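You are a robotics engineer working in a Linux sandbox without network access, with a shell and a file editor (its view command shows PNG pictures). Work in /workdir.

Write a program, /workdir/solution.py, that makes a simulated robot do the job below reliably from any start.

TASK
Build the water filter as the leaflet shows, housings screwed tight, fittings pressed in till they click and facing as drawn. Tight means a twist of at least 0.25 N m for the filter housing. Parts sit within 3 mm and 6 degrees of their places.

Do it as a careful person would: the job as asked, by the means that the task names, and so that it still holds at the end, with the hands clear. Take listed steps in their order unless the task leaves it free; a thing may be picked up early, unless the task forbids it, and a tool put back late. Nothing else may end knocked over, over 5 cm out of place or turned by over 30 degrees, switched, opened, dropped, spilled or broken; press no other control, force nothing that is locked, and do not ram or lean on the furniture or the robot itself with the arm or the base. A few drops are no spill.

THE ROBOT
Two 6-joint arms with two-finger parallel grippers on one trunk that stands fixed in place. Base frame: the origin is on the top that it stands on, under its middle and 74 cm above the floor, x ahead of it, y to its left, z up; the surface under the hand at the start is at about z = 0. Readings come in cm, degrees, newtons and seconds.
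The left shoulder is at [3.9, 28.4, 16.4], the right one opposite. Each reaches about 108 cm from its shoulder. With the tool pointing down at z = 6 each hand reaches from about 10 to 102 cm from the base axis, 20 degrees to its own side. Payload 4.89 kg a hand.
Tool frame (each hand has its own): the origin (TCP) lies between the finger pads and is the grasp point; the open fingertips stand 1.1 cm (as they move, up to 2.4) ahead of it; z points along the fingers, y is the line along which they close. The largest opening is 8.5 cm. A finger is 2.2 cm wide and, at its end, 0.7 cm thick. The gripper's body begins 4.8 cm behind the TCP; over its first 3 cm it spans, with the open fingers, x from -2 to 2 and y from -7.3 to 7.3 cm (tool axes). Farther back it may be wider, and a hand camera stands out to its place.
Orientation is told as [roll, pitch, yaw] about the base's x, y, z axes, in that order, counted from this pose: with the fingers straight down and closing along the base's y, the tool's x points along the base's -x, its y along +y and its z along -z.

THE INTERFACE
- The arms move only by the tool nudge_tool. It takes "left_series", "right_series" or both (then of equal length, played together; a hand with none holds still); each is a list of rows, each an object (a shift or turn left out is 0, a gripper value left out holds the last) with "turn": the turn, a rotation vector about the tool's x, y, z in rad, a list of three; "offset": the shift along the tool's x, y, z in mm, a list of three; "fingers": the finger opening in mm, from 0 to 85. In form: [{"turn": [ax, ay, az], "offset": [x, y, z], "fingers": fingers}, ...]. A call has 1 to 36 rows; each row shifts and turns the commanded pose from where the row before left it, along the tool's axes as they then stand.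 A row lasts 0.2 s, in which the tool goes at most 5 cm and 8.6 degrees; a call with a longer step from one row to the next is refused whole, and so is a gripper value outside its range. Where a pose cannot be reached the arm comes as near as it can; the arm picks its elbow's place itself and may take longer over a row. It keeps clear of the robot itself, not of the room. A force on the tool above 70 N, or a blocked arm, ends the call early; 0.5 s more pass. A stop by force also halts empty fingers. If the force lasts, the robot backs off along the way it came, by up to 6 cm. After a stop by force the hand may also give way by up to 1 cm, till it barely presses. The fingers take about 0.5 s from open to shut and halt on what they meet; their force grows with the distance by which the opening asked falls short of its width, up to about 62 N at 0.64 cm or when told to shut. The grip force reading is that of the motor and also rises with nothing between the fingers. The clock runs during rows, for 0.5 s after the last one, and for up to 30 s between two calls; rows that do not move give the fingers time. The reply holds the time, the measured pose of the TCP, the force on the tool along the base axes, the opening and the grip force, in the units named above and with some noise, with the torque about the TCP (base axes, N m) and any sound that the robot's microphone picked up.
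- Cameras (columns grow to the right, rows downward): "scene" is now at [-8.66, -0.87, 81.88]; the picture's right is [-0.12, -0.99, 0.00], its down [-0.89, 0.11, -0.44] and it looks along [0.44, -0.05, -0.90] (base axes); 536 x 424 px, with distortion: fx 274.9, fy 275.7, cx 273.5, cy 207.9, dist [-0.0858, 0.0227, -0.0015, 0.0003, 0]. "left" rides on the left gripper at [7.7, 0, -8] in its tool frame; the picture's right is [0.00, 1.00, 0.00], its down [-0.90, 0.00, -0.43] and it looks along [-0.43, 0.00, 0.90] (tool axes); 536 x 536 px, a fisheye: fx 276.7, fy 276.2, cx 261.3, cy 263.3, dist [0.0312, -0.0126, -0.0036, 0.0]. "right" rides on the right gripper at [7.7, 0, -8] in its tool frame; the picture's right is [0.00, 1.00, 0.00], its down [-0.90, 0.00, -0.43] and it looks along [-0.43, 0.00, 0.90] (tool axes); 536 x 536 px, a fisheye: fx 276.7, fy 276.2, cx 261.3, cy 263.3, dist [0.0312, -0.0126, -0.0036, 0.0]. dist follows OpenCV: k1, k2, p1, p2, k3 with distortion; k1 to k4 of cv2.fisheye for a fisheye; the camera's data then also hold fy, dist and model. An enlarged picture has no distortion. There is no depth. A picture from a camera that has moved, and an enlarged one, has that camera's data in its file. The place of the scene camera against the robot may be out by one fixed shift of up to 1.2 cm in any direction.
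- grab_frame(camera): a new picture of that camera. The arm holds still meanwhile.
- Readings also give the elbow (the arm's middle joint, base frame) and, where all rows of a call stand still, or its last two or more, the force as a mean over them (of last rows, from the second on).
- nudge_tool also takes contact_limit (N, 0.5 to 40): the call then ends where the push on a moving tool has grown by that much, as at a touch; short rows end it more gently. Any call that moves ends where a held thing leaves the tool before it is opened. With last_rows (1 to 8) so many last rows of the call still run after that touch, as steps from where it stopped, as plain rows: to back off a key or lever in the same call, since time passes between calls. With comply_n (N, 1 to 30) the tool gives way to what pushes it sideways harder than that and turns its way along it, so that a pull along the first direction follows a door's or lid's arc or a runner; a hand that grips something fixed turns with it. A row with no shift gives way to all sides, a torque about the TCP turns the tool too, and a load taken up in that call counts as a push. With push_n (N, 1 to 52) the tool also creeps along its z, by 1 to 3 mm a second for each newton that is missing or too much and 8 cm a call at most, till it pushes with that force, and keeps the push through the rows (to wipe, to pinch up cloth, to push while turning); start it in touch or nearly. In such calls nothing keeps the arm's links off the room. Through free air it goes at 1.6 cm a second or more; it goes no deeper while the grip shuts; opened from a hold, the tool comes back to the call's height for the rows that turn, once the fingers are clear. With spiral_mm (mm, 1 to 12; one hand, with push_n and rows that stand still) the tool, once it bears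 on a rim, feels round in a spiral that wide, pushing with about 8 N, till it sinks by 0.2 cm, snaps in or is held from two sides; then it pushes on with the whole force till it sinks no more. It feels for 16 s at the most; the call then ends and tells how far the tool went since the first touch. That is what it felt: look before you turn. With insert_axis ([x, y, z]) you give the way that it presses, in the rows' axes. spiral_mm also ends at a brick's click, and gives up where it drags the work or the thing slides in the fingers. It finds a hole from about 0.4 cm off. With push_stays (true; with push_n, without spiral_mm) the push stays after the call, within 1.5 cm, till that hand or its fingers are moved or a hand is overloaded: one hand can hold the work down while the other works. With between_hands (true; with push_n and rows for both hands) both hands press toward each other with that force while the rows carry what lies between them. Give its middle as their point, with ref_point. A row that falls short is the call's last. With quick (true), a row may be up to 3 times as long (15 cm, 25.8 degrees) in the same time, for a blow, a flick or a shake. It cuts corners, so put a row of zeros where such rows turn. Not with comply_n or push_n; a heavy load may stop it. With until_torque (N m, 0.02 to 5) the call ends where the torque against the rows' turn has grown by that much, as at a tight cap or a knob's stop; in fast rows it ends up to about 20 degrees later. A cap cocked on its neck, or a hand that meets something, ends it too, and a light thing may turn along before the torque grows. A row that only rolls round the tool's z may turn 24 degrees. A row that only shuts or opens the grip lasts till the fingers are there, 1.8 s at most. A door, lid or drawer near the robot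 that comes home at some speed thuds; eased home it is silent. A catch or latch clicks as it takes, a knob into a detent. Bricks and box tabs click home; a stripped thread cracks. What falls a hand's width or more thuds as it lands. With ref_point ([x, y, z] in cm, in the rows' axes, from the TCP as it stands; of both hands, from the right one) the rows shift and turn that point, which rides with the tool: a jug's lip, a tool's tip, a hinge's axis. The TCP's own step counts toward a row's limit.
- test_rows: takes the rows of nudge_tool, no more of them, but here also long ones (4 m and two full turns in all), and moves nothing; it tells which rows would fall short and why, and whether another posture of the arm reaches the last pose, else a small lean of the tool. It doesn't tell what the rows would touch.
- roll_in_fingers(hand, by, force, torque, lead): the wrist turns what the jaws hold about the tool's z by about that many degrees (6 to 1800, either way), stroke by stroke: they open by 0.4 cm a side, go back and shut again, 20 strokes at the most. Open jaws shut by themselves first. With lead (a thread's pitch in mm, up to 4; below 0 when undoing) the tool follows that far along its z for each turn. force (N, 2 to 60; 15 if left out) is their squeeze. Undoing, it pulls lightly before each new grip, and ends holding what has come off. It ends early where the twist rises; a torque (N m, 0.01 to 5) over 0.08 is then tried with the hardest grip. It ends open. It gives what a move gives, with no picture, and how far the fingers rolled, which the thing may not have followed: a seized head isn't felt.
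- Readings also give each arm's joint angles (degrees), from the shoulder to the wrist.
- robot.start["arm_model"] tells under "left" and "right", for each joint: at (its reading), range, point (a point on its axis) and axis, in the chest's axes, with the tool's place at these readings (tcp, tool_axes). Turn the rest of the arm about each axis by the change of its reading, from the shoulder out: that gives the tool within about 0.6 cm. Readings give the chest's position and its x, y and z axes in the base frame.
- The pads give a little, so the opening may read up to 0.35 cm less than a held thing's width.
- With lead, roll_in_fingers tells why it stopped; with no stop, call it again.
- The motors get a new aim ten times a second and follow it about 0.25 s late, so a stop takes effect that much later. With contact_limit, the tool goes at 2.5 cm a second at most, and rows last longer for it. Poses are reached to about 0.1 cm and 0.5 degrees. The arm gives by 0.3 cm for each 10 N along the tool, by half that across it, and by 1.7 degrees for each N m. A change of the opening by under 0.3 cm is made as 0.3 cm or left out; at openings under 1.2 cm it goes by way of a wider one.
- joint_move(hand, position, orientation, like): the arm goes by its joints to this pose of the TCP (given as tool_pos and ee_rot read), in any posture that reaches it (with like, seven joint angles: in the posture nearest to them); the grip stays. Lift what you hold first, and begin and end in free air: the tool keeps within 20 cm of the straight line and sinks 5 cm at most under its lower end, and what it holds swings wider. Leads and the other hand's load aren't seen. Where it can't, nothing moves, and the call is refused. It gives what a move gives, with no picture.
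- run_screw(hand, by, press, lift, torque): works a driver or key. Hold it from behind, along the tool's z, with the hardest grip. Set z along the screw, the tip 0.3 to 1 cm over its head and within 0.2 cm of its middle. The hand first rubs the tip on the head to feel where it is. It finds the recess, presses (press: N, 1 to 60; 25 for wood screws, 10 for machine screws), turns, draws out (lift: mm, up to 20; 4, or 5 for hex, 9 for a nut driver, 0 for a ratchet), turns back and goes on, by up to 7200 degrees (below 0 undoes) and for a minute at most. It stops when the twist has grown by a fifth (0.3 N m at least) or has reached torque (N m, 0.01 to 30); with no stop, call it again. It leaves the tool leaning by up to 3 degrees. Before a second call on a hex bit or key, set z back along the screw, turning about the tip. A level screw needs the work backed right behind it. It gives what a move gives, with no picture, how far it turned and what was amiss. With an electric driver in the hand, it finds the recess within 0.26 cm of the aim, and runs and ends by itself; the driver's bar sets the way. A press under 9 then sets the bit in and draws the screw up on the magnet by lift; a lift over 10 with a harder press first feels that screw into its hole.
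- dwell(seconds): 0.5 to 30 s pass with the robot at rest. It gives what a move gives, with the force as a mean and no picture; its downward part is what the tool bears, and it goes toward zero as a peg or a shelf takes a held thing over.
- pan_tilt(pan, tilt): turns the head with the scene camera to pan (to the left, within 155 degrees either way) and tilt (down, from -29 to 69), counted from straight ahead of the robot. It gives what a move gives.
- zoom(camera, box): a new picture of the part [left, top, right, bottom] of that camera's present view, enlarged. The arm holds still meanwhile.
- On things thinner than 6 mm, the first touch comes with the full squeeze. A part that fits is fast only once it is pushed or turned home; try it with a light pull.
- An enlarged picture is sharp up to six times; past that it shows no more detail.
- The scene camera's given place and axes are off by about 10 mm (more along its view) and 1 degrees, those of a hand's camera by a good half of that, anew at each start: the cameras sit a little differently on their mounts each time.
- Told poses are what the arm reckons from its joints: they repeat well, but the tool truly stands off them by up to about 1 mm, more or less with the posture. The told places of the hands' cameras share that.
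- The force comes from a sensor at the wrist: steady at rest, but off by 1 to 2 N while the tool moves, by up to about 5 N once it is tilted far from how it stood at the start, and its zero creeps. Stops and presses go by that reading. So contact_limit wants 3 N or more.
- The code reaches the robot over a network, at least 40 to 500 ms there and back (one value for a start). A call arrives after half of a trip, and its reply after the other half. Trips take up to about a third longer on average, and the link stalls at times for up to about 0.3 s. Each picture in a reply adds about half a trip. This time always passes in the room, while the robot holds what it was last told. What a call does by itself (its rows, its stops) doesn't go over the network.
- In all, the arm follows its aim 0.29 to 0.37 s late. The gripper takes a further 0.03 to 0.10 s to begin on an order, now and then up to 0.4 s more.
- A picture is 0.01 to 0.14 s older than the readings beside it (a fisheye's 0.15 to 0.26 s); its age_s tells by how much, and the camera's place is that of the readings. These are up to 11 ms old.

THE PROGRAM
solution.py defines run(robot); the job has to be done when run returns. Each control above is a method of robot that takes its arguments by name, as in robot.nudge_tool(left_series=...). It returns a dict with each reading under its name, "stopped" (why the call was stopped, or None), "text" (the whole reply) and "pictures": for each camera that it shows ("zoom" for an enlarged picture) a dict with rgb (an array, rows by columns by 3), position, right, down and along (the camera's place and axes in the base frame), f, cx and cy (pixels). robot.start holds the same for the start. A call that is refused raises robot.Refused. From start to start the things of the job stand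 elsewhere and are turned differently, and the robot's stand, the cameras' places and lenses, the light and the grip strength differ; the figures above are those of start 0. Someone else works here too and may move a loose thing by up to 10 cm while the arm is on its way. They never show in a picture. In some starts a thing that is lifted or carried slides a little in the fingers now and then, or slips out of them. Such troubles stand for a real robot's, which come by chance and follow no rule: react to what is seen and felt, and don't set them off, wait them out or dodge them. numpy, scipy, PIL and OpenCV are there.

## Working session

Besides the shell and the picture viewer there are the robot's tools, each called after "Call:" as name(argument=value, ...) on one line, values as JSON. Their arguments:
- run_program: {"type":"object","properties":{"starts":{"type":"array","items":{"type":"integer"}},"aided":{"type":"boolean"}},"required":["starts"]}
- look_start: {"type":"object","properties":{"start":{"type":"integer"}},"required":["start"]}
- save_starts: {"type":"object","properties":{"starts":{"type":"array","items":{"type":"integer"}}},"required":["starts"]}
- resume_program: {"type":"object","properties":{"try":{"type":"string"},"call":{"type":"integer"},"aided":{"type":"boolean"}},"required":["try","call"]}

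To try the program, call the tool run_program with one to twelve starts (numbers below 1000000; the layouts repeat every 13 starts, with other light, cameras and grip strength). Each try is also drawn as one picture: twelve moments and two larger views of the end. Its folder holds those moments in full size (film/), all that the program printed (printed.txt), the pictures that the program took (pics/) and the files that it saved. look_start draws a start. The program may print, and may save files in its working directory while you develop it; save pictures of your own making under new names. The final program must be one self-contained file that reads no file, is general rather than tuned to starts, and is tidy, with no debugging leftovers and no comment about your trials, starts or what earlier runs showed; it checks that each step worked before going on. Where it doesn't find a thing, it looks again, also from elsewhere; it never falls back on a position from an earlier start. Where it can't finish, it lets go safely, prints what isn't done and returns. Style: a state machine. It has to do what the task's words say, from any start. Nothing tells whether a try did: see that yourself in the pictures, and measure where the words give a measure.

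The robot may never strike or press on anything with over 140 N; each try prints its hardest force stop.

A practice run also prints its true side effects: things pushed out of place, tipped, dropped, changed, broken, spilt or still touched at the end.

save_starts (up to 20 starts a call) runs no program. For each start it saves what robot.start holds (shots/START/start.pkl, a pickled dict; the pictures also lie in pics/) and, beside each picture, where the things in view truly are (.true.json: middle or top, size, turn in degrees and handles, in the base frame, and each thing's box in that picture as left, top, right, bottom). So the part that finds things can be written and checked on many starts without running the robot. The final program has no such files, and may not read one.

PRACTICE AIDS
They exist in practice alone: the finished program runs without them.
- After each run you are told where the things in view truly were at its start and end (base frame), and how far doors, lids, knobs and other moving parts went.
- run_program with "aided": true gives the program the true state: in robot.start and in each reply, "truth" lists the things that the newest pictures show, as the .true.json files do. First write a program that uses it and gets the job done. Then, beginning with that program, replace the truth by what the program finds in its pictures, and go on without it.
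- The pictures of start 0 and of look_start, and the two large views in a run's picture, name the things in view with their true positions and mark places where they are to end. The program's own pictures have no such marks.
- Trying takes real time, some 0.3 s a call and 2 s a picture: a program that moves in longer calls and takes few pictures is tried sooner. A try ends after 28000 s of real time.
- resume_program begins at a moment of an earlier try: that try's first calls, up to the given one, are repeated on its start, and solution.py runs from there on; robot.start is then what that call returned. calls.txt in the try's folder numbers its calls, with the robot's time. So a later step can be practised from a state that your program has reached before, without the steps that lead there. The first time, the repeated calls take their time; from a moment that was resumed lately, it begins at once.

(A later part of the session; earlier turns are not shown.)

```bash
cd /workdir && cat src/35_finding.py src/40_arm.py
```

```text
# --------------------------------------------------------------------------- finding the parts

FOUND = 0.5
SPINS = np.array([flat_pose(0, 0, yaw) for yaw in range(0, 360, 15)])


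class Kind:
    """A sort of part.

    rests are the ways (tilt, spin about its own axis) in which it tends to lie, marks are (paint,
    points) on its outside, and lookalikes are moves in its own frame that hardly change its outline."""

    def __init__(self, name, shape, paint, count, rests, tint=None, marks=(), lookalikes=(),
                 is_round=True, reversible=False):
        self.name, self.shape, self.paint, self.count, self.tint = name, shape, paint, count, tint
        self.rests, self.marks, self.lookalikes = rests, marks, lookalikes
        self.is_round, self.reversible = is_round, reversible
        self.tolerance = float(np.clip(0.08 * shape.size, 0.2, 0.35))

    def resting(self, R):
        """The part turned by R, with its middle over the origin and its lowest point at height 0."""
        return pose(-np.r_[(R @ self.shape.centre)[:2], (self.shape.skin()[:, :3] @ R[2]).min()], R)

    def attitudes(self, any_way=False):
        """The attitudes that are worth a try in a search."""
        step = np.clip(np.degrees(3 * self.tolerance / self.shape.size), 10, 30) * (1.3 if any_way else 1)
        rests, found = self.rests, []
        if any_way:
            leans = np.linspace(0, 180, 1 + 2 * int(np.ceil(90 / step)))
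            rests = [(lean, spin) for lean in leans[leans <= (90 if self.reversible else 180)]
                     for spin in ([0] if self.is_round or lean % 180 == 0 else np.arange(0, 360, 45))]
        for lean, spin in rests:
            span = 180 if self.reversible and lean == 90 else 360
            count = max(1, round(span / step * (np.sin(np.radians(lean)) if self.is_round else 1)))
            found += [self.resting(turn(Z, yaw) @ turn(Y, lean) @ turn(Z, spin))
                      for yaw in np.linspace(0, span, count, endpoint=False)]
        return found

    def stances(self, T):
        """All poses that put the part just where T puts it."""
        if not self.is_round:
            return T[None]
        if tilt(T) > 1:
            T = T @ flat_pose(0, 0, angle_about(T[:3, 2], T[:3, 1], np.cross(Z, T[:3, 2])))
        ends = [T, T @ end_for_end(self.shape.centre)] if self.reversible and tilt(T) > 45 else [T]
        return np.concatenate([end @ SPINS for end in ends])

    def likeness(self, T, views, others):
        """How well the part at T fits the views: about 0.75 where it is, under 0.45 where it isn't."""
        on_edges, visible = agreement(self.shape, T, views, others, self.tint)
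        score = on_edges * min(1, 0.35 + painted(self.shape, T, views, self.paint, others)) * min(1, 0.6 + visible)
        for paint, points in self.marks:
            score *= min(1, 0.7 + 0.5 * painted(self.shape, T, views, paint, others, points))
        return score

    def score(self, T, views, others):
        """The likeness of a loose part, which cannot lie within the others."""
        return self.likeness(T, views, others) * (1 - clash((self.shape, T), others)) ** 2

    def refine(self, T, views, others):
        """The part that the views show near T."""
        slack = [2 * self.tolerance] * 3 + [np.degrees(2 * self.tolerance / self.shape.size)] * 3
        T = fit(self.shape, T, views, [self.tolerance, self.tolerance / 2, 0.1, 0.06, 0.04], slack, others, self.tint)
        return Thing(self, T, self.score(T, views, others))

    def best_reading(self, thing, views, others):
        """The thing, or the lookalike of it that fits better, set straight if it stands."""
        rivals = sorted((thing.T @ move for move in self.lookalikes), key=lambda T: -self.score(T, views, others))
        thing = max([thing] + [self.refine(T, views, others) for T in rivals[:3]], key=lambda t: t.score)
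        T = thing.T @ end_for_end(self.shape.centre) if self.reversible and tilt(thing.T) > 90 else thing.T
        if tilt(T) < 2 + 4 / self.shape.size:
            T = pivoted(T, swing(T[:3, 2], Z), carry(T, self.shape.centre))
            level = min((0, BOARD_TOP, RAIL_TOP, SLAB_TOP), key=lambda z: abs(z - T[2, 3]))
            if abs(level - T[2, 3]) < (0.35 if self.reversible else 0.1):
                T = raised(T, level - T[2, 3])
            T = fit(self.shape, T, views, [0.1, 0.05], (0.3, 0.3, 0, 0, 0, 3), others, self.tint)
        return Thing(self, T, thing.score)


class Thing:
    """One part, with the tool poses that failed on it. In the filter it has a seat, and may have been turned."""

    def __init__(self, kind, T, score):
        self.kind, self.T, self.score = kind, T, score
        self.failed, self.seat, self.turned = [], None, 0.0

    @property
    def centre(self):
        return carry(self.T, self.kind.shape.centre)

    @property
    def body(self):
        return self.kind.shape, self.T


def end_for_end(point, axis=Y, degrees=180):
    return pivoted(np.eye(4), turn(axis, degrees), np.array(point, float))


RED, BLUE, GREEN, DARK = (1, -0.8, -0.3), (-1, -0.3, 0.8), (-1, 0.4, -0.1), (-1, -1, -1)
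STANDING, LYING, UPSIDE_DOWN, DIAL = (0, 0), (90, 0), (180, 0), np.array([0, 0, 4.2])
KINDS = {kind.name: kind for kind in (
    Kind('gasket', GASKET, 'red', 3, [STANDING], RED, reversible=True),
    Kind('white cartridge', CARTRIDGE, 'white', 1, [STANDING, LYING], reversible=True),
    Kind('black cartridge', CARTRIDGE, 'black', 1, [STANDING, LYING], DARK, reversible=True),
    Kind('green cartridge', CARTRIDGE, 'green', 1, [STANDING, LYING], GREEN, reversible=True),
    Kind('plug', PLUG, 'blue', 3, [(lean, 0) for lean in (0, 20, 42, 65, 95, 122, 150, 180)], BLUE,
         lookalikes=[end_for_end((0, 0, 0.95), axis) for axis in (X, Y)]),
    Kind('housing', HOUSING, 'clear', 3, [STANDING, UPSIDE_DOWN, (80, 0), LYING, (100, 0)],
         lookalikes=[end_for_end(HOUSING.centre)]),
    Kind('gauge', GAUGE, 'any', 1, [STANDING, LYING, (90, 180)], is_round=False,
         marks=[('brass', ring(1.8 * Z, Z, 0.67)), ('white', ring(DIAL + 0.86 * X, X, 1.0))],
         lookalikes=[end_for_end(DIAL, X, a) @ flat_pose(0, 0, b) for a in range(0, 360, 15) for b in (0, 180)]),
    Kind('elbow', ELBOW, 'white', 1, [STANDING, (90, 90), (90, -90)], is_round=False,
         marks=[('bluish', ring((2.96, 0, 3.03), X, 0.61))], lookalikes=[end_for_end((0, 0, 3.03), X - Z)]),
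    Kind('knob', KNOB, 'blue', 1, [(lean, 0) for lean in range(0, 181, 30)], BLUE, lookalikes=[end_for_end(KNOB.centre)]),
    Kind('collar', COLLAR, 'metal', 1, [STANDING], reversible=True),
    Kind('spout', SPOUT, 'any', 1, [STANDING, (90, 90), (90, -90)], is_round=False))}


def clash(body, bodies):
    """The share of a body that lies in the table or in other bodies. A loose part counts as solid throughout."""
    shape, T = body
    points = carry(T, np.vstack([shape.skin()[:, :3], shape.core()]))
    depth = -points[:, 2]
    for other, place in bodies:
        depth = np.maximum(depth, -other.distance(carry(inverse(place), points), not len(other.boxes)))
    return np.clip((depth - 0.12) / 0.12, 0, 1).mean()


def resting_places(kind, world, views, centre, span):
    """Points near the centre, on the table, the boards and the base, over which the views show the part's paint."""
    shape, table = kind.shape, grid(centre[:2] - span, centre[:2] + span, 1.2 * kind.tolerance)
    on_board = (BOARD_TOP, RAIL_TOP) if shape.extent[2] < 0.6 else (BOARD_TOP + 0.1,)
    bare, places = np.ones(len(table), bool), []
    for T, half, heights in [(T, (12, 12), on_board) for T in world.boards.values()] + [(world.base, (17, 4.8), [SLAB_TOP])]:
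        outside = (np.abs(carry(inverse(T), table)[:, :2]) - half).max(axis=1)
        bare &= outside > -0.4 * shape.size
        places += [table[outside < 0.5] + Z * height for height in heights]
    places = np.vstack(places + [table[bare]])
    radius = shape.bore.min() + 0.2 if shape.bore.min() > 1 else 0.4 * shape.extent.min()
    heights = np.unique(np.round([carry(A, shape.centre)[2] for A in kind.attitudes()]))
    offsets = np.vstack([ring(z * Z, Z, radius)[::2] for z in heights])
    seen = sum(view.inside(view.project(places)).astype(int) for view in views)
    paint = sum(view.paint_plane(kind.paint).ravel()[view.indices(places, offsets)].max(axis=1) > 0.6 for view in views)
    return places[(seen >= 2) & (paint >= 2)]


def detect(wanted, world, zones, any_way=False, instead_of=None):
    """Looks for the wanted parts {kind: how many} in the zones (views, centre, span), and returns those found.

    instead_of is a known thing that is being looked for anew."""
    known, offers, found = world.bodies(instead_of) + world.room, [], []
    for (views, centre, span), (kind, count) in itertools.product(zones, wanted.items()):
        places = resting_places(kind, world, views, centre, span)
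        seeds = [instead_of.T] if instead_of else []
        if len(places):
            seeds += search(kind.shape, kind.paint, kind.attitudes(any_way), places, views, kind.tolerance, 6 + 6 * count)
        offers += [(kind.refine(T, views, known), views) for T in seeds if clash((kind.shape, T), known) < 0.5]
    while offers:
        best, views = max(offers, key=lambda offer: offer[0].score)
        thing = best.kind.best_reading(best, views, known)
        if thing.score < FOUND:
            break
        found.append(thing)
        known.append(thing.body)
        offers = [(other, views) for other, views in offers if other is not best and other.score > FOUND - 0.15
                  and sum(t.kind is other.kind for t in found) < wanted[other.kind]
                  and np.linalg.norm(other.centre - thing.centre) > 1.5]
        for other, views in offers:
            if np.linalg.norm(other.centre - thing.centre) < 15:
                other.score = other.kind.score(other.T, views, known)
    return found


# ------------------------------------------------------------------------------------ the arms

DOWN = np.diag([-1.0, 1.0, -1.0])
PAD_LENGTH, PAD_HALF_WIDTH, WIDEST = 3.75, 1.1, 8.5
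CAMERA_MOUNT = pose((7.7, 0, -8), np.array([[0, 1, 0], [-0.9015, 0, -0.4329], [-0.4329, 0, 0.9015]]).T)
ROW_SHIFT, ROW_TURN, ROWS_PER_CALL, FINEST_STEP = 4.6, 8.2, 36, 0.1


def fingertip(opening):
    """How far the fingertips stand ahead of the TCP."""
    return np.sqrt(5.715 ** 2 - (opening / 2 - 0.535) ** 2) - 3.265


def pad_marks(opening):
    """The lines of the finger pads that show sharply to the hand's own camera."""
    lines = np.array([[(1.1, 0.145, -3.6), (1.1, 0.145, -0.4)], [(1.1, 0.655, -3.4), (1.1, 0.655, -0.5)],
                      [(-1.1, 0, -3.5), (-1.1, 0, -0.5)], [(1.1, 0.1, -0.3), (1.1, 0.6, -0.3)],
                      [(1.1, 0.2, -3.69), (1.1, 0.6, -3.69)]]) + (0, opening / 2, fingertip(opening))
    return Shape(lines=np.vstack([lines, lines * (1, -1, 1)]), step=0.06)


class Gripper:
    """The gripper at one opening: as a shape that hides things, and as balls that may not touch any."""

    _known = {}

    @classmethod
    def at(cls, opening):
        opening = round(float(np.clip(opening, 0, WIDEST)) * 20) / 20
        if opening not in cls._known:
            cls._known[opening] = cls(opening)
        return cls._known[opening]

    def __init__(self, opening):
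        y, tip = opening / 2, fingertip(opening)
        knuckle, pivot = np.array([0, y + 0.8, tip - 4.5]), np.array([0, 1.3, -8.0])
        elbow = np.array([0, y + 2.75, tip - 5.25])
        crank = np.array([0, np.interp(opening, (0, 4, 8.5), (5.8, 6.3, 6.6)), -6.5 - 0.29 * opening])
        pad = [(x, y + dy, tip - dz, 0) for x in (-1.1, -0.37, 0.37, 1.1) for dy in (0, 0.7)
               for dz in (0, 0.55, 1.2, 2.0, 2.9, PAD_LENGTH)]
        finger = [(x, y + 1.35, tip - dz, 0) for x in (-0.8, 0, 0.8) for dz in (0.75, 1.5, 2.4, 3.3)]
        for start, end, count, spread in ((knuckle, pivot, 6, (-1.3, 0, 1.3)), (knuckle, elbow, 3, (-0.7, 0.7)),
                                          (elbow, crank, 5, (-0.6, 0.6))):
            for k, centre in enumerate(np.linspace(start, end, count)):
                finger += [np.r_[centre + X * x * (0.65 if k == 0 else 1), 0.65] for x in spread]
        finger += [(0, 1, -6.4, 1.6), (0, 2.4, -8.5, 2.1), (-3.9, 0.8, -9.9, 1.7), (-3.9, 0.8, -11.3, 1.7),
                   (8.2, 0.9, -10.2, 1.95), (2.3, 1.6, -11.7, 1.3), (-2.3, 1.6, -11.7, 1.3)]
        half = np.vstack([pad, finger])
        self.balls = np.vstack([half, half * (1, -1, 1, 1), [(5.3, 0, -12, 1)],
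                                [(0, 0, z, 4) for z in (-13.5, -16, -19, -22)]])
        self.hull = self.balls[(self.balls[:, 3] > 1) | (np.arange(len(self.balls)) % 3 == 0)]
        self.on_pad = np.zeros(len(self.balls), bool)
        self.on_pad[:len(pad)] = self.on_pad[len(half):len(half) + len(pad)] = True
        boxes = [box((-1.15, s * y, tip - PAD_LENGTH - 0.5), (1.15, s * (y + 1.4), tip)) for s in (-1, 1)]
        boxes.append(box((-2, -2.6, -11), (2, 2.6, -4.8)))
        tubes = [tube((a + X * x) * (1, s, 1), (b + X * x) * (1, s, 1), 0.75) for s in (-1, 1)
                 for a, b, x in ((knuckle, pivot, 1.25), (knuckle, pivot, 0), (knuckle, elbow, 0.7), (elbow, crank, 0.6))]
        self.shape = Shape(tubes, boxes)


class Trouble(Exception):
    """A step did not go as planned."""


class Link:
    """The line to the robot. It keeps the newest readings and counts the clicks that were heard."""

    def __init__(self, robot):
        self.robot, self.readings, self.clicks = robot, robot.start, 0

    def call(self, tool, **arguments):
        try:
            reply = getattr(self.robot, tool)(**arguments)
        except self.robot.Refused as refusal:
            raise Trouble(f'{tool} was refused: {refusal}') from refusal
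        if 'left_tool_pos' in reply:
            self.readings = reply
        self.clicks += any(sound in str(reply.get('heard')) for sound in ('snap', 'click'))
        return reply


class Arm:
    """One arm: its readings, its kinematics, and moves along given poses."""

    def __init__(self, link, side):
        self.link, self.side = link, side
        start = link.robot.start
        model, self.real = start['arm_model'][side], [0, 1, 3, 4, 5, 6]
        chest = pose(start['chest position'], np.array(start['chest axes']).T)
        self.points = carry(chest, model['point'])[self.real]
        self.axes = unit(np.array(model['axis'])[self.real] @ chest[:3, :3].T)
        self.zero, self.limits = np.array(model['at'])[self.real], np.array(model['range'])[self.real] + (5, -5)
        self.home = chest @ pose(model['tcp'], Rotation.from_matrix(np.array(model['tool_axes']).T).as_matrix())
        p, a = self.points, self.axes
        self.wrist = p[5] + a[5] * ((p[4] - p[5]) @ a[5])
        self.roll_sense = np.sign(a[5] @ self.home[:3, 2])
        self.outward = 1 if side == 'left' else -1
        self.aim = self.T
        self.camera = Camera(side, start['pictures'][side])

    def reading(self, name):
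        return np.array(self.link.readings[f'{self.side}_{name}'], float)

    @property
    def T(self):
        return pose(self.reading('tool_pos'), Rotation.from_euler('xyz', self.reading('ee_rot'), True).as_matrix() @ DOWN)

    @property
    def q(self):
        return self.reading('joint angles')[self.real]

    @property
    def width(self):
        return float(self.reading('grip_width'))

    def joints(self, T, margin=0.0):
        """The joint angles for a tool pose in the arm's usual posture; None if it can't be taken."""
        p, a = self.points, self.axes
        G = T @ inverse(self.home)
        wrist = carry(G, self.wrist)
        out, offset = (wrist - p[0]) * (1, 1, 0), (self.wrist - p[0]) @ a[1]
        if np.linalg.norm(out) < abs(offset) + 3:
            return None
        lean = np.degrees(np.arccos(offset / np.linalg.norm(out)))
        t0 = angle_about(a[0], a[1], out) - lean * np.sign(angle_about(a[0], a[1], self.wrist - p[0]))
        back = turn(a[0], -t0)
        wrist, R = p[0] + back @ (wrist - p[0]), back @ G[:3, :3]
        hinge = np.cross(a[1], R @ a[5])
        if np.linalg.norm(hinge) < 0.25:
            return None
        bend = angle_about(a[1], a[4], unit(hinge) * np.sign(a[4] @ np.cross(a[1], a[5])))
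        level = turn(a[1], bend)
        t4 = angle_about(a[4], a[5], level.T @ R @ a[5])
        t5 = angle_about(a[5], a[4], turn(a[4], -t4) @ level.T @ R @ a[4])
        upper, fore, span = (v - a[1] * (v @ a[1]) for v in
                             (p[2] - p[1], p[3] - p[2], wrist + level @ (p[3] - self.wrist) - p[1]))
        cos = (span @ span - upper @ upper - fore @ fore) / (2 * np.linalg.norm(upper) * np.linalg.norm(fore))
        if abs(cos) > 0.97:
            return None
        rest = angle_about(a[1], upper, fore)
        fold = np.sign(rest) * np.degrees(np.arccos(cos)) - rest
        t1 = angle_about(a[1], upper + turn(a[1], fold) @ fore, span)
        q = self.zero + [t0, t1, fold * np.sign(a[2] @ a[1]), (bend - t1 - fold) * np.sign(a[3] @ a[1]), t4, t5]
        middle = self.limits.mean(axis=1)
        q = middle + wrap(q - middle)
        return q if ((q > self.limits[:, 0] + margin) & (q < self.limits[:, 1] - margin)).all() else None

    def bones(self, q):
        """The links as (start, end, radius), from the foot to the wrist."""
        p, frames, G = self.points, [], np.eye(4)
        for point, axis, degrees in zip(p, self.axes, q - self.zero):
            G = G @ pivoted(np.eye(4), turn(axis, degrees), point)
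            frames.append(G)
        shoulder, elbow, forearm, hinge, wrist = (carry(frames[k], v) for k, v in
                                                  ((0, p[1]), (1, p[2]), (2, p[3]), (3, p[4]), (4, self.wrist)))
        upper = carry(frames[1], p[2] + self.axes[1] * ((p[1] - p[2]) @ self.axes[1]))
        return [(p[0] * (1, 1, 0), p[0], 7.0), (p[0], shoulder, 7.0), (shoulder, upper, 6.0), (upper, elbow, 6.5),
                (elbow, forearm, 4.6), (forearm + 2.6 * unit(forearm - hinge), hinge, 4.6),
                (hinge + 1.5 * unit(hinge - wrist), wrist, 4.6)]

    def links(self, q):
        return Shape([tube(a - r * unit(b - a), b + r * unit(b - a), r) for a, b, r in self.bones(q)]), np.eye(4)

    def pieces(self):
        """The arm and its gripper as they now stand, as (shape, pose)."""
        return [self.links(self.q), (Gripper.at(self.width).shape, self.T)]

    def rolled(self, T, last_joint):
        """T turned about the tool's z so that the last joint stands at that angle."""
        q = self.joints(T, -11)
        return None if q is None else T @ flat_pose(0, 0, (last_joint - q[5]) * self.roll_sense)

    def line(self, A, B, spacing=1.5):
        """Poses along the straight way from A to B, on which the last joint stays within its range."""
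        qa, qb = self.joints(A, -11), self.joints(B, -11)
        if qa is None or qb is None:
            return None
        lean = turn_vector(swing(A[:3, 2], B[:3, 2]))
        n = int(max(np.linalg.norm(B[:3, 3] - A[:3, 3]) / spacing, np.linalg.norm(lean) / 2.5,
                    abs(qb[5] - qa[5]) / 2.5)) + 1
        poses = []
        for s in np.arange(1, n) / n:
            R = Rotation.from_rotvec(lean * s, True).as_matrix() @ A[:3, :3]
            poses.append(self.rolled(pose(A[:3, 3] + s * (B[:3, 3] - A[:3, 3]), R), qa[5] + s * (qb[5] - qa[5])))
            if poses[-1] is None:
                return None
        return poses + [B]

    def rows(self, poses, opening=None):
        rows, last = [], self.aim
        for T in poses:
            step = inverse(last) @ T
            rows.append({'offset': (10 * step[:3, 3]).tolist(), 'turn': np.radians(turn_vector(step[:3, :3])).tolist()})
            if opening is not None:
                rows[-1]['fingers'] = 10 * float(np.clip(opening, 0, WIDEST))
            last = T
        return rows

    def play(self, poses, opening=None, **options):
        """Moves through the poses, one row each. Returns why it ended early, or None."""
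        for k in range(0, len(poses), ROWS_PER_CALL):
            batch = poses[k:k + ROWS_PER_CALL]
            reply = self.link.call('nudge_tool', **{self.side + '_series': self.rows(batch, opening)}, **options)
            stopped = reply['stopped'] or ('out of reach' if 'out of reach' in reply['text'] else None)
            self.aim = self.T if stopped or 'push_n' in options else batch[-1]
            if stopped:
                return stopped
        return None

    def straight(self, T, stride=2.5, rest=0, **options):
        """A short straight move, followed by `rest` rows of standing still."""
        A = self.aim
        spin = turn_vector(A[:3, :3].T @ T[:3, :3])
        n = int(max(np.linalg.norm(T[:3, 3] - A[:3, 3]) / stride, np.linalg.norm(spin) / ROW_TURN)) + 1
        poses = [pose(A[:3, 3] + s * (T[:3, 3] - A[:3, 3]), A[:3, :3] @ Rotation.from_rotvec(spin * s, True).as_matrix())
                 for s in np.arange(1, n + 1) / n]
        return self.play(poses + [T] * rest, **options)

    def feel(self, T, force, stride=0.5):
        """Moves straight towards T until the tool meets that force. Returns how far from T it ended."""
        self.straight(T, stride, contact_limit=force)
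        return np.linalg.norm(self.T[:3, 3] - T[:3, 3])

    def settle(self, T, point=(0, 0, 0)):
        """Moves to a pose close by in free air, and makes up for what is left over at a point of the tool."""
        for _ in range(3):
            now = self.T
            miss = carry(T, point) - carry(now, point)
            rough = np.linalg.norm(turn_vector(now[:3, :3].T @ T[:3, :3])) > 0.7
            if not rough and np.abs(miss).max() < 0.62 * FINEST_STEP:
                break
            self.aim = now
            if self.straight(T if rough else shifted(now, np.round(miss / FINEST_STEP) * FINEST_STEP), rest=1):
                raise Trouble('the hand met something while taking aim')
        self.aim = T

    def spin(self, degrees, step, **options):
        """Rolls the tool about its own axis. Returns why it ended early, or None."""
        angles = np.linspace(0, degrees, 2 + int(abs(degrees) / step))[1:]
        for k in range(0, len(angles), ROWS_PER_CALL):
            start = self.aim @ flat_pose(0, 0, -angles[k - 1] if k else 0)
            stopped = self.play([start @ flat_pose(0, 0, a) for a in angles[k:k + ROWS_PER_CALL]], **options)
            if stopped:
                return stopped
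        return None

    def fingers(self, opening):
        self.play([self.aim], opening)


def bone_balls(bones):
    return np.vstack([np.c_[np.linspace(a, b, n), np.full(n, r)] for a, b, r in bones
                      for n in [2 + int(np.linalg.norm(b - a) / r + 0.01)]])


def bone_gap(balls, bones):
    """The least distance between balls and bones."""
    start, end, radius = (np.array(v) for v in zip(*bones))
    span, sight = end - start, balls[:, None, :3] - start
    part = np.clip((sight * span).sum(axis=2) / (span * span).sum(axis=1), 0, 1)
    return (np.linalg.norm(sight - part[..., None] * span, axis=2) - radius - balls[:, 3:]).min()


def paced(start, poses, strides):
    """Picks from closely spaced poses those that make rows of at most the given strides."""
    rows, last = [], start
    for T, ahead, stride in zip(poses, poses[1:], strides):
        step = inverse(last) @ ahead
        if np.linalg.norm(step[:3, 3]) > stride or np.linalg.norm(turn_vector(step[:3, :3])) > ROW_TURN:
            rows.append(T)
            last = T
    return rows + poses[-1:]
```

```bash
cd /workdir && cat src/50_motion.py src/60_plan.py
```

```text
# ------------------------------------------------------------------------ moving among things

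MAST = Shape([tube((0, 0, 0), (0, 0, 5), 5.0), tube((-3.5, 0, 10), (-11, 0, 80), 3.0)], [box((-8, -2.5, 4), (3, 2.5, 13))])
UNSEEN = Shape(boxes=[box((23, -60, 0), (60, 60, 19))])
GRIPPER_COVER = Shape([tube((2, 0, -24), (2, 0, 4), 10)])
WAY_MARGIN, LINK_MARGIN = 1.8, 2.0
CLEAR_SIGHT = turn(Y, -12) @ Z


def share_in_sight(eye, shape, T, bodies):
    points = carry(T, shape.skin()[::max(1, len(shape.skin()) // 24), :3])
    hidden = np.zeros(len(points), bool)
    for other, place in bodies:
        back = inverse(place)
        hidden |= other.first_hit(carry(back, eye), carry(back, points)) < 0.98
    return 1 - hidden.mean()


class World:
    """What is known about the table: the filter base, the boards, the parts, and the room around."""

    def __init__(self):
        self.base, self.leaflet, self.boards, self.things, self.room = None, None, {}, [], []

    def bodies(self, *without):
        fixed = [(BOARDS[side], T) for side, T in self.boards.items()] + [(BASE, self.base)]
        return fixed + [thing.body for thing in self.things if thing not in without]

    def loose(self, kind=None):
        return [thing for thing in self.things if not thing.seat and kind in (None, thing.kind)]

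    def missing(self):
        """How many parts of each kind have no known place."""
        counts = {kind: kind.count - sum(thing.kind is kind for thing in self.things) for kind in KINDS.values()}
        return {kind: count for kind, count in counts.items() if count}

    def move_base(self, T):
        """Takes a new pose for the base, and with it for the parts that sit in it."""
        for thing in self.things:
            if thing.seat:
                thing.T = T @ inverse(self.base) @ thing.T
        self.base = T

    def set_room(self, *covers):
        """Shuts off the leaflet's stand, the walls with the window sill, and the covers."""
        left, right = max(self.boards['left'][1, 3] + 28.5, 56.5), self.boards['right'][1, 3] - 45
        walls = [box((-50, left, 0), (100, 120, 150)), box((-50, left - 3, 45), (100, 120, 51)),
                 box((-50, -120, 0), (100, right, 150)), box((self.leaflet[0, 3] + 18, -120, 0), (120, 120, 150))]
        self.room = [(Shape(boxes=[box((-1, -22.5, -2), (16, 22.5, 31))]), self.leaflet)]
        self.room += [(shape, np.eye(4)) for shape in (Shape(boxes=walls), *covers)]


class Hand(Arm):
    """An arm that finds its own way among the things, with or without a load.

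    Only one hand works at a time; the other one waits in its parking place."""

    def __init__(self, link, side, world):
        super().__init__(link, side)
        self.world, self.other = world, None
        self.held, self.grip, self.held_width = None, None, 0.0
        self.parking = pose((48, 36 * self.outward, 46), DOWN)
        self.parked = [self.links(self.joints(self.parking)), (GRIPPER_COVER, self.parking)]

    def link_gaps(self, poses, margin=0.0):
        """How far the arm keeps from the room and the robot at each pose; None if one can't be taken."""
        hull, links, own = Gripper.at(WIDEST).hull, [], []
        for T, gripper in zip(poses, posed(hull, poses)):
            q = self.joints(T, margin)
            if q is None:
                return None
            bones = self.bones(q)
            links.append(np.vstack([bone_balls(bones[2:]), gripper]))
            own.append(min(bone_gap(gripper, bones[:3] + bones[4:5]), bone_gap(bone_balls(bones[5:]), bones[:3])))
        links = np.array(links)
        links_only = gaps(links[:, :-len(hull)], self.world.bodies(self.held)).min(axis=1)
        room = gaps(links, self.world.room + [(MAST, np.eye(4))] + self.other.parked, table=False).min(axis=1)
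        return np.minimum(np.minimum(own, links_only), room)

    def can_take(self, poses):
        found = self.link_gaps(poses, 1.5)
        return found is not None and found.min() >= LINK_MARGIN

    def tool_gaps(self, poses):
        """How far the gripper and its load keep from the things at each pose."""
        balls = Gripper.at(self.width).balls
        if self.held:
            balls = np.vstack([balls, posed(self.held.kind.shape.skin(), [self.grip])[0]])
        return gaps(posed(balls, poses), self.world.bodies(self.held) + self.world.room).min(axis=1)

    @staticmethod
    def corners(A, B):
        """Lists of corners for a way from A to B, the low and direct ones first."""
        low, high = sorted((A[2, 3], B[2, 3]))
        yield []
        for height in np.r_[np.arange(low + 3, high, 4), high + np.array([0, 2.5, 5, 8, 12, 16, 21, 27])]:
            if height < 52:
                yield [raised(T, height - T[2, 3]) for T in (A, B) if T[2, 3] < height]
        for height, x in itertools.product((24, 34, 42), (32, 40, 48)):
            start, end = (raised(T, max(height, high) - T[2, 3]) for T in (A, B))
            yield [start, shifted(start, X * (x - A[0, 3])), shifted(end, X * (x - B[0, 3])), end]

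    def routes(self, A, B):
        """Clear ways from A to B, each as the poses of its rows. The later ones begin or end with a sidestep."""
        ends, link_ends = self.tool_gaps([A, B]), self.link_gaps([A, B], -11)
        if link_ends is None:
            return
        link_need = min(LINK_MARGIN, link_ends.min() - 0.3)

        def rows(stops):
            found = []
            for start, end in zip(stops, stops[1:]):
                poses = self.line(start, end)
                if poses is None:
                    return None
                places, free = np.array(poses)[:, :3, 3], self.tool_gaps(poses)
                need = np.minimum(*(gap - 0.15 + 0.15 * np.linalg.norm(places - T[:3, 3], axis=1) for gap, T in zip(ends, (A, B))))
                links = self.link_gaps(poses) if (free >= np.minimum(need, WAY_MARGIN)).all() else None
                if links is None or links.min() < link_need:
                    return None
                found += paced(start, poses, np.clip(1.2 * np.minimum(free, links + 0.5), 1.5, ROW_SHIFT))
            return found

        def sidesteps(T):
            return [backed(T, 5), backed(T, 11)] + [shifted(T, step) for step in ring(2 * Z, Z, 6)[::2]]

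        for head, tail in itertools.chain([([A], [B])], (([A, T], [B]) for T in sidesteps(A)), (([A], [T, B]) for T in sidesteps(B))):
            if rows(head) is not None and rows(tail) is not None:
                yield from filter(None, (rows(head + via + tail) for via in self.corners(head[-1], tail[0])))

    def travel(self, T, patience=4, guarded=True):
        """Goes to T by a clear way, feeling its way at a low end. Returns False, without moving, if there is none."""
        self.aim = self.T
        for rows in itertools.islice(self.routes(self.aim, T), patience):
            probe = [rows[k] for k in np.unique(np.linspace(0, len(rows) - 1, ROWS_PER_CALL).round().astype(int))]
            if 'fall short' not in self.link.call('test_rows', **{self.side + '_series': self.rows(probe)})['text']:
                near = [T[2, 3] < 20 and np.linalg.norm((row - T)[:3, 3]) < 6 for row in rows].count(True)
                stopped = (self.play(rows[:-near]) or self.play(rows[-near:] + [T], contact_limit=12) if near and guarded
                           else self.play(rows + [T] * 2))
                if stopped:
                    raise Trouble(f'the move ended early: {stopped}')
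                return True
        return False

    def go(self, T):
        if not self.travel(T, 12):
            raise Trouble('there is no clear way')

    def park(self):
        if np.linalg.norm(self.T[:3, 3] - self.parking[:3, 3]) > 1:
            self.go(self.parking)

    def has_load(self):
        return self.held is not None and self.width > self.held_width - 0.3

    def let_go(self, spare, distance):
        """Opens the fingers by `spare` and draws the hand back along its own axis."""
        self.fingers(max(self.width, self.held_width if self.held else 0) + spare)
        self.held = None
        self.straight(backed(self.aim, distance), 1.0, rest=1)

    def picture(self, point, width):
        """An enlarged picture of what lies round the point."""
        part = self.camera.box_around(self.T @ CAMERA_MOUNT, point, width)
        reply = self.link.call('zoom', camera=self.side, box=part)
        if self.held:
            self.held.T = self.T @ self.grip
        return View(self.camera, reply['pictures']['zoom'], self.pieces() + self.other.pieces())

    def look(self, point, distance, width, count, earlier=(), subject=None, rolling=0.0):
        """Adds pictures of the point to the earlier views, each from another side, until there are `count`.

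        With a subject (shape, pose, bodies around it), it prefers places from which little of that is
        hidden; with `rolling`, places in which the camera is rolled differently."""
        views = list(earlier)
        for _ in range(count - len(views)):
            offers, now = [], self.q
            for lean, azimuth in [(0, 0)] + [(18, a) for a in range(0, 360, 60)] + [(34, a) for a in range(0, 360, 30)]:
                sight = turn(Z, azimuth) @ turn(Y, lean) @ -Z
                worth = min([angle(sight, point - view.eye) for view in views] + [45]) if views else -0.5 * lean
                worth += 70 * share_in_sight(point - distance * sight, *subject) if subject else 0
                for roll, more in itertools.product(range(0, 360, 45), (0, 8)):
                    R = turn(Z, roll) @ DOWN
                    R = swing(R @ CLEAR_SIGHT, sight) @ R
                    T = pose(point - (distance + more) * sight - R @ CAMERA_MOUNT[:3, 3], R)
                    q = self.joints(T, 5)
                    if q is not None:
                        novelty = min([angle(R[:, 1], view.T[:3, 0]) for view in views] + [120])
                        effort = 0.07 * np.abs(q - now).max() + 0.1 * angle(R[:, 2], -Z) + 2 * more
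                        offers.append((effort - worth - rolling * novelty, len(offers), T))
            clear = (T for _, _, T in sorted(offers) if self.tool_gaps([T])[0] > 3 and self.can_take([T]))
            if not any(self.travel(T, guarded=False) for T in itertools.islice(clear, 6)):
                raise Trouble('there is no place to look from')
            views.append(self.picture(point, width))
        return views


# ------------------------------------------------------------------- choosing grasps and places

STEEPEST, LIFT, LET_GO = 72, 3.2, 0.7
MOVE_COST, GUESS = 1.0, 0.2
ANY_LEAN, BITES = (0, 15, 30, 38, 45, 52, 60, 75, 90), (0.15, 0.4, 0.8, 1.2)


def pinch(point, closing, width, line, leans=ANY_LEAN, bites=BITES, cost=0.0):
    """Where the pads may bear on a part: along the line through the point. The tool leans from the
    part's axis by one of the leans, and its fingertips pass the point by one of the bites."""
    return np.array(point, float), closing, width, line, leans, bites, cost


PINCHES = {
    GASKET: [pinch((0, 2.32, 0.35), Y, 0.72, 0.15 * Z, [0], [0.24])],
    CARTRIDGE: [pinch((0, 0, z), Y, 3.3, 1.3 * Z, cost=cost) for z, cost in ((7.2, 0), (5.5, 0.1))],
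    PLUG: [pinch((0, 0, 1.75), Y, 1.58, 0.55 * Z, bites=(0.0, 0.2, 0.45)),
           pinch((0, 0, 0.95), Y, 2.98, 0.15 * Z, (0, 30, 45, 60, 75, 90, 105, 120, 135), (0.25, 0.5), 0.3)],
    HOUSING: [pinch((0, 0, z), Y, 5.3, 1.3 * Z, leans, cost=cost) for z, leans, cost in
              ((8.2, ANY_LEAN, 0), (6.0, ANY_LEAN, 0.1), (1.5, (120, 135, 150), 0.3))],
    GAUGE: [pinch(DIAL, X, 1.7, 1.2 * Z, (0, 15, 30), (0.4, 0.9)), pinch(DIAL, Y, 3.78, 0.8 * X, cost=0.2),
            *(pinch(DIAL, turn(X, slant) @ Y, 3.78, 0.8 * X, (45, 60, 75, 90), (0.15, 0.6), 0.4) for slant in (-50, -25, 25, 50)),
            pinch((0, 0, 3.05), Z, 6.09, 0.3 * Y, (0, 15, 30, 45, 135, 150, 165, 180), (0.3, 0.55), 0.5),
            pinch((0, 0, 1.15), Y, 1.32, 0.6 * Z, (60, 75, 90, 105, 120), (0.3, 0.55), 0.6)],
    ELBOW: [pinch((0, 0, 2.9), Y, 2.0, 1.0 * Z, ANY_LEAN + (105, 120)),
            pinch((1.04, 0, 3.03), X, 4.08, 0.55 * Z, ANY_LEAN + (105, 120), (0.25, 0.5), 0.2),
            pinch((0, 0, 1.5), X, 2.0, 0.3 * Z, (60, 75, 90, 105, 120), (0.3, 0.6), 0.4),
            pinch((2.2, 0, 3.03), Z, 1.58, 0.6 * X, (45, 60, 75, 90), (0.3, 0.6), 0.4),
            pinch((0, 0, 2.1), Z, 4.2, 0.4 * Y, (45, 60, 75, 90, 105, 120, 135), (0.3, 0.6), 0.4)],
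    KNOB: [pinch((0, 0, 1.2), Y, 2.44, 0.65 * Z, ANY_LEAN + (120, 135), (0.15, 0.4, 0.65))],
    COLLAR: [pinch((0, 0, 0.55), Y, 3.3, 0.4 * Z, (0, 10, 20, 45), (0.15, 0.35))],
    SPOUT: [pinch((0.55, 0, 13.6), Y, 1.0, 1.2 * Z, (0, 15), [1.2]), pinch((0, 0, 9), X, 1.0, 1.3 * Z, (45, 60), cost=0.5)]}


class Grasp:
    """The tool's pose in a part's frame, the width between the pads there, how poor the hold is,
    and how far back along its axis the hand is clear of the part."""

    _known = {}

    def __init__(self, G, width, cost=0.0, approach=3.0):
        self.G, self.width, self.cost, self.approach = G, width, cost, approach

    @classmethod
    def all_of(cls, kind):
        if kind.shape not in cls._known:
            cls._known[kind.shape] = [grasp for each in PINCHES[kind.shape] for grasp in cls.of_pinch(kind, *each)]
        return cls._known[kind.shape]

    @classmethod
    def of_pinch(cls, kind, point, closing, width, line, leans, bites, cost):
        body = np.vstack([kind.shape.skin()[:, :3], kind.shape.creases()[:, :3]])
        contact, length = point + np.linspace(-1, 1, 21)[:, None] * line, 2 * np.linalg.norm(line)
        leans = sorted({sign * lean for lean in leans for sign in ([1] if kind.is_round else [1, -1])})
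        upright, tip = unit(np.cross(closing, np.cross(closing, Z)) if closing[2] < 1 else -X), fingertip(width)
        for lean, bite, side, y in itertools.product(leans, bites, (0, -0.55, 0.55), (closing, -closing)):
            z = turn(closing, lean) @ upright
            G = pose(point + side * np.cross(y, z) + (bite - tip) * z, np.array([np.cross(y, z), y, z]).T)
            touching, part = carry(inverse(G), contact), carry(inverse(G), body)
            held = length * np.mean((np.abs(touching[:, 0]) < 0.95) & (touching[:, 2] < tip - 0.05))
            if ((lean or not side) and held >= min(0.65, 0.75 * length)
                    and Gripper.at(width + 0.4).shape.distance(part).min() > 0.13):
                yield cls(G, width, cost + 0.5 * max(0, 1 - held / min(length, 2.0)) + 0.2 * abs(side),
                          max(3.0, tip + 0.8 - part[np.abs(part[:, 0]) < 1.6, 2].min()))

    def askew(self):
        """Poorer grasps close to this one. A loose part turns to fit the pads as they shut."""
        tips = np.array([0, 0, fingertip(self.width) - 0.3])
        return [Grasp(self.G @ backed(pivoted(np.eye(4), turn(X, a) @ turn(Z, b), tips), back), self.width + 0.1,
                      self.cost + 0.6 + 0.02 * (abs(a) + abs(b)) + back, self.approach)
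                for a, b, back in itertools.product((-12, 0, 12), (-12, 0, 12), (0, 0.25)) if a or b or back]


class Seat:
    """A place for a part, on the base, a board or the table.

    The part meets the seat's mouth at the height `mouth` over its place. It has to come down straight
    from the height `shaft` on, and comes to rest at the height `landing`. `fit` tells what then makes it
    fast: 'hook' (and press), 'push', 'click' or 'screw'."""

    def __init__(self, name, kind, support, T, mouth, shaft=0.0, landing=0.0, fit=None, any_yaw=False, cost=0.0):
        self.name, self.kind, self.support, self.T = name, KINDS[kind], support, T
        self.mouth, self.shaft, self.landing, self.fit = mouth, max(shaft, mouth), landing, fit
        self.any_yaw, self.cost = any_yaw, cost

    def frame(self, world):
        return {'base': world.base, 'table': np.eye(4), **world.boards}[self.support]

    def poses(self):
        """The poses on the support, differing in more than a round part's spin, that put a part in this seat."""
        if not self.any_yaw or (self.kind.is_round and tilt(self.T) < 1):
            return self.T[None]
        middle = pose(self.T[:3, 3] if tilt(self.T) < 1 else carry(self.T, self.kind.shape.centre))
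        return middle @ SPINS[::2] @ inverse(middle) @ self.T


def assembly():
    """The seats in the base, in the leaflet's order."""
    def stage(kind, z, mouth, **more):
        return [Seat(f'{kind.format(colour)} at the {colour} dot', kind.format(colour), 'base', pose((x, 0, z)), mouth, **more)
                for colour, x in STAGES.items()]

    def fitting(kind, port, z, mouth, yaw=0, fit='click'):
        return [Seat(kind, kind, 'base', flat_pose(*PORTS[port], yaw, z), mouth, fit=fit)]

    return (stage('gasket', SLAB_TOP, 1.8, landing=2.0, fit='hook') + stage('{} cartridge', SLAB_TOP, 1.8)
            + stage('plug', 10.9, 0.8, fit='push') + stage('housing', 3.68, 1.32, shaft=9.6, landing=0.95, fit='screw')
            + fitting('gauge', 'gauge', 3.4, 1.2, -90) + fitting('elbow', 'elbow', 3.4, 1.2, 180)
            + fitting('knob', 'knob', 3.84, 1.21) + fitting('collar', 'spout', SLAB_TOP, 1.4, fit=None)
            + fitting('spout', 'spout', 3.0, 1.6))


HOLDERS = [Seat('holder', kind, side, pose(place), mouth, any_yaw=True) for kind, side, place, mouth in (
    ('plug', 'left', (-0.2, -7.8, 1.2), 0.8), ('plug', 'left', (-0.2, 0, 1.2), 0.8), ('plug', 'left', (-0.2, 7.8, 1.2), 0.8),
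    ('elbow', 'right', (-7.8, 6, 1.4), 1.2), ('gauge', 'right', (-7.8, 0, 1.4), 1.2), ('spout', 'right', (-0.5, 6.8, 1.0), 2.6))]
STEADY = {  # how a part may be left on the table: (tilt, spin, cost)
    GASKET: [(0, 0, 0)], COLLAR: [(0, 0, 0)], PLUG: [(41, 0, 0.2)],
    **dict.fromkeys((CARTRIDGE, HOUSING, KNOB), [(0, 0, 0), (90, 0, 0.8)]),
    GAUGE: [(90, 0, 0), (90, 180, 0)], ELBOW: [(90, 90, 0), (90, -90, 0)], SPOUT: [(90, 90, 0), (90, -90, 0)]}


def roomy_places(world, thing):
    """Up to four points on the table with room for the thing and a hand."""
    places = grid((22, -42), (52, 42), 2, 1.0)
    room = gaps(np.pad(places, ((0, 0), (0, 1))), world.bodies(thing) + world.room, 9, table=False)
    found = []
    for k in np.argsort(0.08 * np.linalg.norm(places - (40, 0, 0), axis=1) - room):
        if room[k] > min(thing.kind.shape.size + 0.5, 7) and all(np.linalg.norm(places[k] - old) > 11 for old in found):
            found.append(places[k] * (1, 1, 0))
    return found[:4]


def stopovers(world, thing):
    """Seats in which a part may be set down for a new grasp: free holders, and roomy places on the table."""
    kind, taken = thing.kind, [other.body for other in world.things if other is not thing]
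    seats = [seat for seat in HOLDERS if seat.kind is kind and clash((kind.shape, seat.frame(world) @ seat.T), taken) < 0.02]
    return seats + [Seat('table', kind.name, 'table', shifted(kind.resting(turn(Y, lean) @ turn(Z, spin)), place), 0.0,
                         any_yaw=True, cost=cost)
                    for place in roomy_places(world, thing) for lean, spin, cost in STEADY[kind.shape]]


class Move:
    """How a hand takes a thing, which stands at `source`, and in which pose on a seat's support it leaves it."""

    def __init__(self, cost, hand, grasp, source, opening, seat, target):
        self.cost, self.hand, self.grasp, self.source, self.opening = cost, hand, grasp, source, opening
        self.seat, self.target = seat, target


def lean_cost(downward):
    """What it costs to lean the tool, from the downward share of its axis."""
    lean = np.degrees(np.arccos(np.clip(downward, -1, 1)))
    return np.where(lean < STEEPEST, 0.5 * (lean / 40) ** 2, np.inf)


def crowding(poses, opening, bodies):
    """How badly the gripper is hemmed in at each pose; infinite where it would touch something."""
    gripper = Gripper.at(opening)
    free = gaps(posed(gripper.balls, poses), bodies, 1.5)
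    short = np.clip(1 - free / np.where(gripper.on_pad, 0.5, 1.2), 0, None)
    cost = 1.2 * short.max(axis=1) ** 2 + 0.02 * (short ** 2).sum(axis=1)
    return np.where((free > np.where(gripper.on_pad, 0.06, 0.25)).all(axis=1), cost, np.inf)


def station(hand, thing, stances, grasp, spare, rise, shunned=()):
    """The best of a thing's stances in which to take or leave it: (cost, index); the index is None if none will do.

    The hand comes or goes along its own axis when open by `spare`, and straight up by `rise` when shut."""
    bodies, poses = hand.world.bodies(thing) + hand.world.room, stances @ grasp.G
    cost = lean_cost(-poses[:, 2, 2]) + 0.0008 * np.degrees(np.arccos(np.clip(poses[:, :3, 0] @ hand.aim[:3, 0], -1, 1)))
    for P in shunned:
        cost += 1.5 * (np.abs(poses[:, :3, :3] - P[:3, :3]).max(axis=(1, 2)) < 0.45)
    for k in np.flatnonzero(np.isfinite(cost)):
        cost[k] += np.inf if hand.joints(poses[k]) is None else 0
    worst = np.zeros(len(poses))
    for more, back, up in ((spare, 0, 0), (0, 0, 0), (spare, grasp.approach / 2, 0), (spare, grasp.approach, 0),
                           (0, 0, rise / 3), (0, 0, 2 * rise / 3), (0, 0, rise)):
        left = np.flatnonzero(np.isfinite(cost + worst))
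        if len(left):
            moved = [raised(backed(P, back), up) for P in poses[left]]
            worst[left] = np.maximum(worst[left], crowding(moved, grasp.width + more, bodies))
    for k in np.argsort(cost + worst):
        if not np.isfinite(cost[k] + worst[k]):
            break
        if hand.can_take([poses[k], backed(poses[k], grasp.approach), raised(poses[k], rise)]):
            return cost[k] + worst[k], k
    return np.inf, None


def askew_grasps(world, thing):
    """The askew grasps that have the most room round a hemmed-in thing."""
    stances, bodies, offers = thing.kind.stances(thing.T), world.bodies(thing) + world.room, []
    for grasp in Grasp.all_of(thing.kind):
        steep = stances[(stances @ grasp.G)[:, 2, 2] < -0.6]
        offers += [(near.cost + crowding(steep @ near.G, near.width + LET_GO, bodies).min(), near)
                   for near in (grasp.askew() if len(steep) else ())]
    return [grasp for cost, grasp in sorted(offers, key=lambda offer: offer[0])[:120] if np.isfinite(cost)]


class Planner:
    """Finds the cheapest chain of up to three moves that brings a thing to a goal seat.

    A table holds the cost of every hold (hand, grasp) at every stop (seat, stances); stop 0 is where
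    the thing is. It starts with guesses, and only the entries on the best chain are worked out."""

    def __init__(self, hands, thing, goal, more_grasps=(), in_hand=None):
        self.thing, self.world, kind = thing, hands[0].world, thing.kind
        self.holds = [in_hand] * bool(in_hand) + list(itertools.product(hands, [*Grasp.all_of(kind), *more_grasps]))
        self.stops = [(None, kind.stances(thing.T))] + [(seat, seat.frame(self.world) @ kind.stances(T))
                                                        for seat in [goal] + stopovers(self.world, thing) for T in seat.poses()]
        self.is_goal = np.array([seat is goal for seat, _ in self.stops])
        self.fees = np.array([seat.cost if seat else np.inf for seat, _ in self.stops])
        self.dues = np.array([grasp.cost + MOVE_COST + 0.3 * (hand.outward * thing.centre[1] < 0) for hand, grasp in self.holds])
        axes = np.array([grasp.G[:3, 2] for _, grasp in self.holds])
        self.table = np.array([lean_cost(-stances[:, 2, :3] @ axes.T).min(axis=0) for _, stances in self.stops]).T + GUESS
        self.worked = {}
        if in_hand:
            self.table[:, 0] = np.inf
            self.table[0, 0], self.worked[0, 0] = 0, (0, 0)

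    def best_chain(self):
        """The cost of the chain that looks best, and its entries (hold, stop), two for each move."""
        onward, layers = np.where(self.is_goal, self.fees, np.inf), []
        for _ in range(3):
            holding = (self.table + onward).min(axis=1) + self.dues
            layers.append((onward, holding))
            onward = np.where(self.is_goal, 0, (self.table + holding[:, None]).min(axis=0)) + self.fees
        chain, stop = [], 0
        for onward, holding in reversed(layers):
            if not self.is_goal[stop]:
                hold = (self.table[:, stop] + holding).argmin()
                chain += [(hold, stop), (hold, (self.table[hold] + onward).argmin())]
                stop = chain[-1][1]
        return (self.table[:, 0] + layers[-1][1]).min(), chain

    def work_out(self, hold, stop):
        (hand, grasp), (seat, stances) = self.holds[hold], self.stops[stop]
        rise, landing = (seat.shaft - seat.landing + 1.5, seat.landing) if seat else (LIFT, 0)
        best = (np.inf, None, None)
        for spare, penalty in [(LET_GO, 0)] if self.is_goal[stop] else [(1.6, 0), (LET_GO, 0.3)]:
            if best[0] > self.table[hold, stop] - GUESS + penalty:
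                cost, index = station(hand, self.thing, pose(Z * landing) @ stances, grasp, spare, rise,
                                      () if seat else self.thing.failed)
                best = min(best, (cost + penalty, index, spare), key=lambda entry: entry[0])
        self.table[hold, stop], self.worked[hold, stop] = best[0], best[1:]

    def first_move(self, dearest=np.inf):
        """The first move of the best chain, or None if there is no chain that costs less than `dearest`."""
        for _ in range(4000):
            cost, chain = self.best_chain()
            if cost >= dearest:
                break
            guessed = [entry for entry in chain[:1] + chain[::-1] if entry not in self.worked]
            if not guessed:
                (hand, grasp), (seat, targets) = self.holds[chain[0][0]], self.stops[chain[1][1]]
                (source, spare), (target, _) = self.worked[chain[0]], self.worked[chain[1]]
                return Move(cost, hand, grasp, self.stops[0][1][source], grasp.width + spare, seat,
                            inverse(seat.frame(self.world)) @ targets[target])
            self.work_out(*guessed[0])
        return None
```

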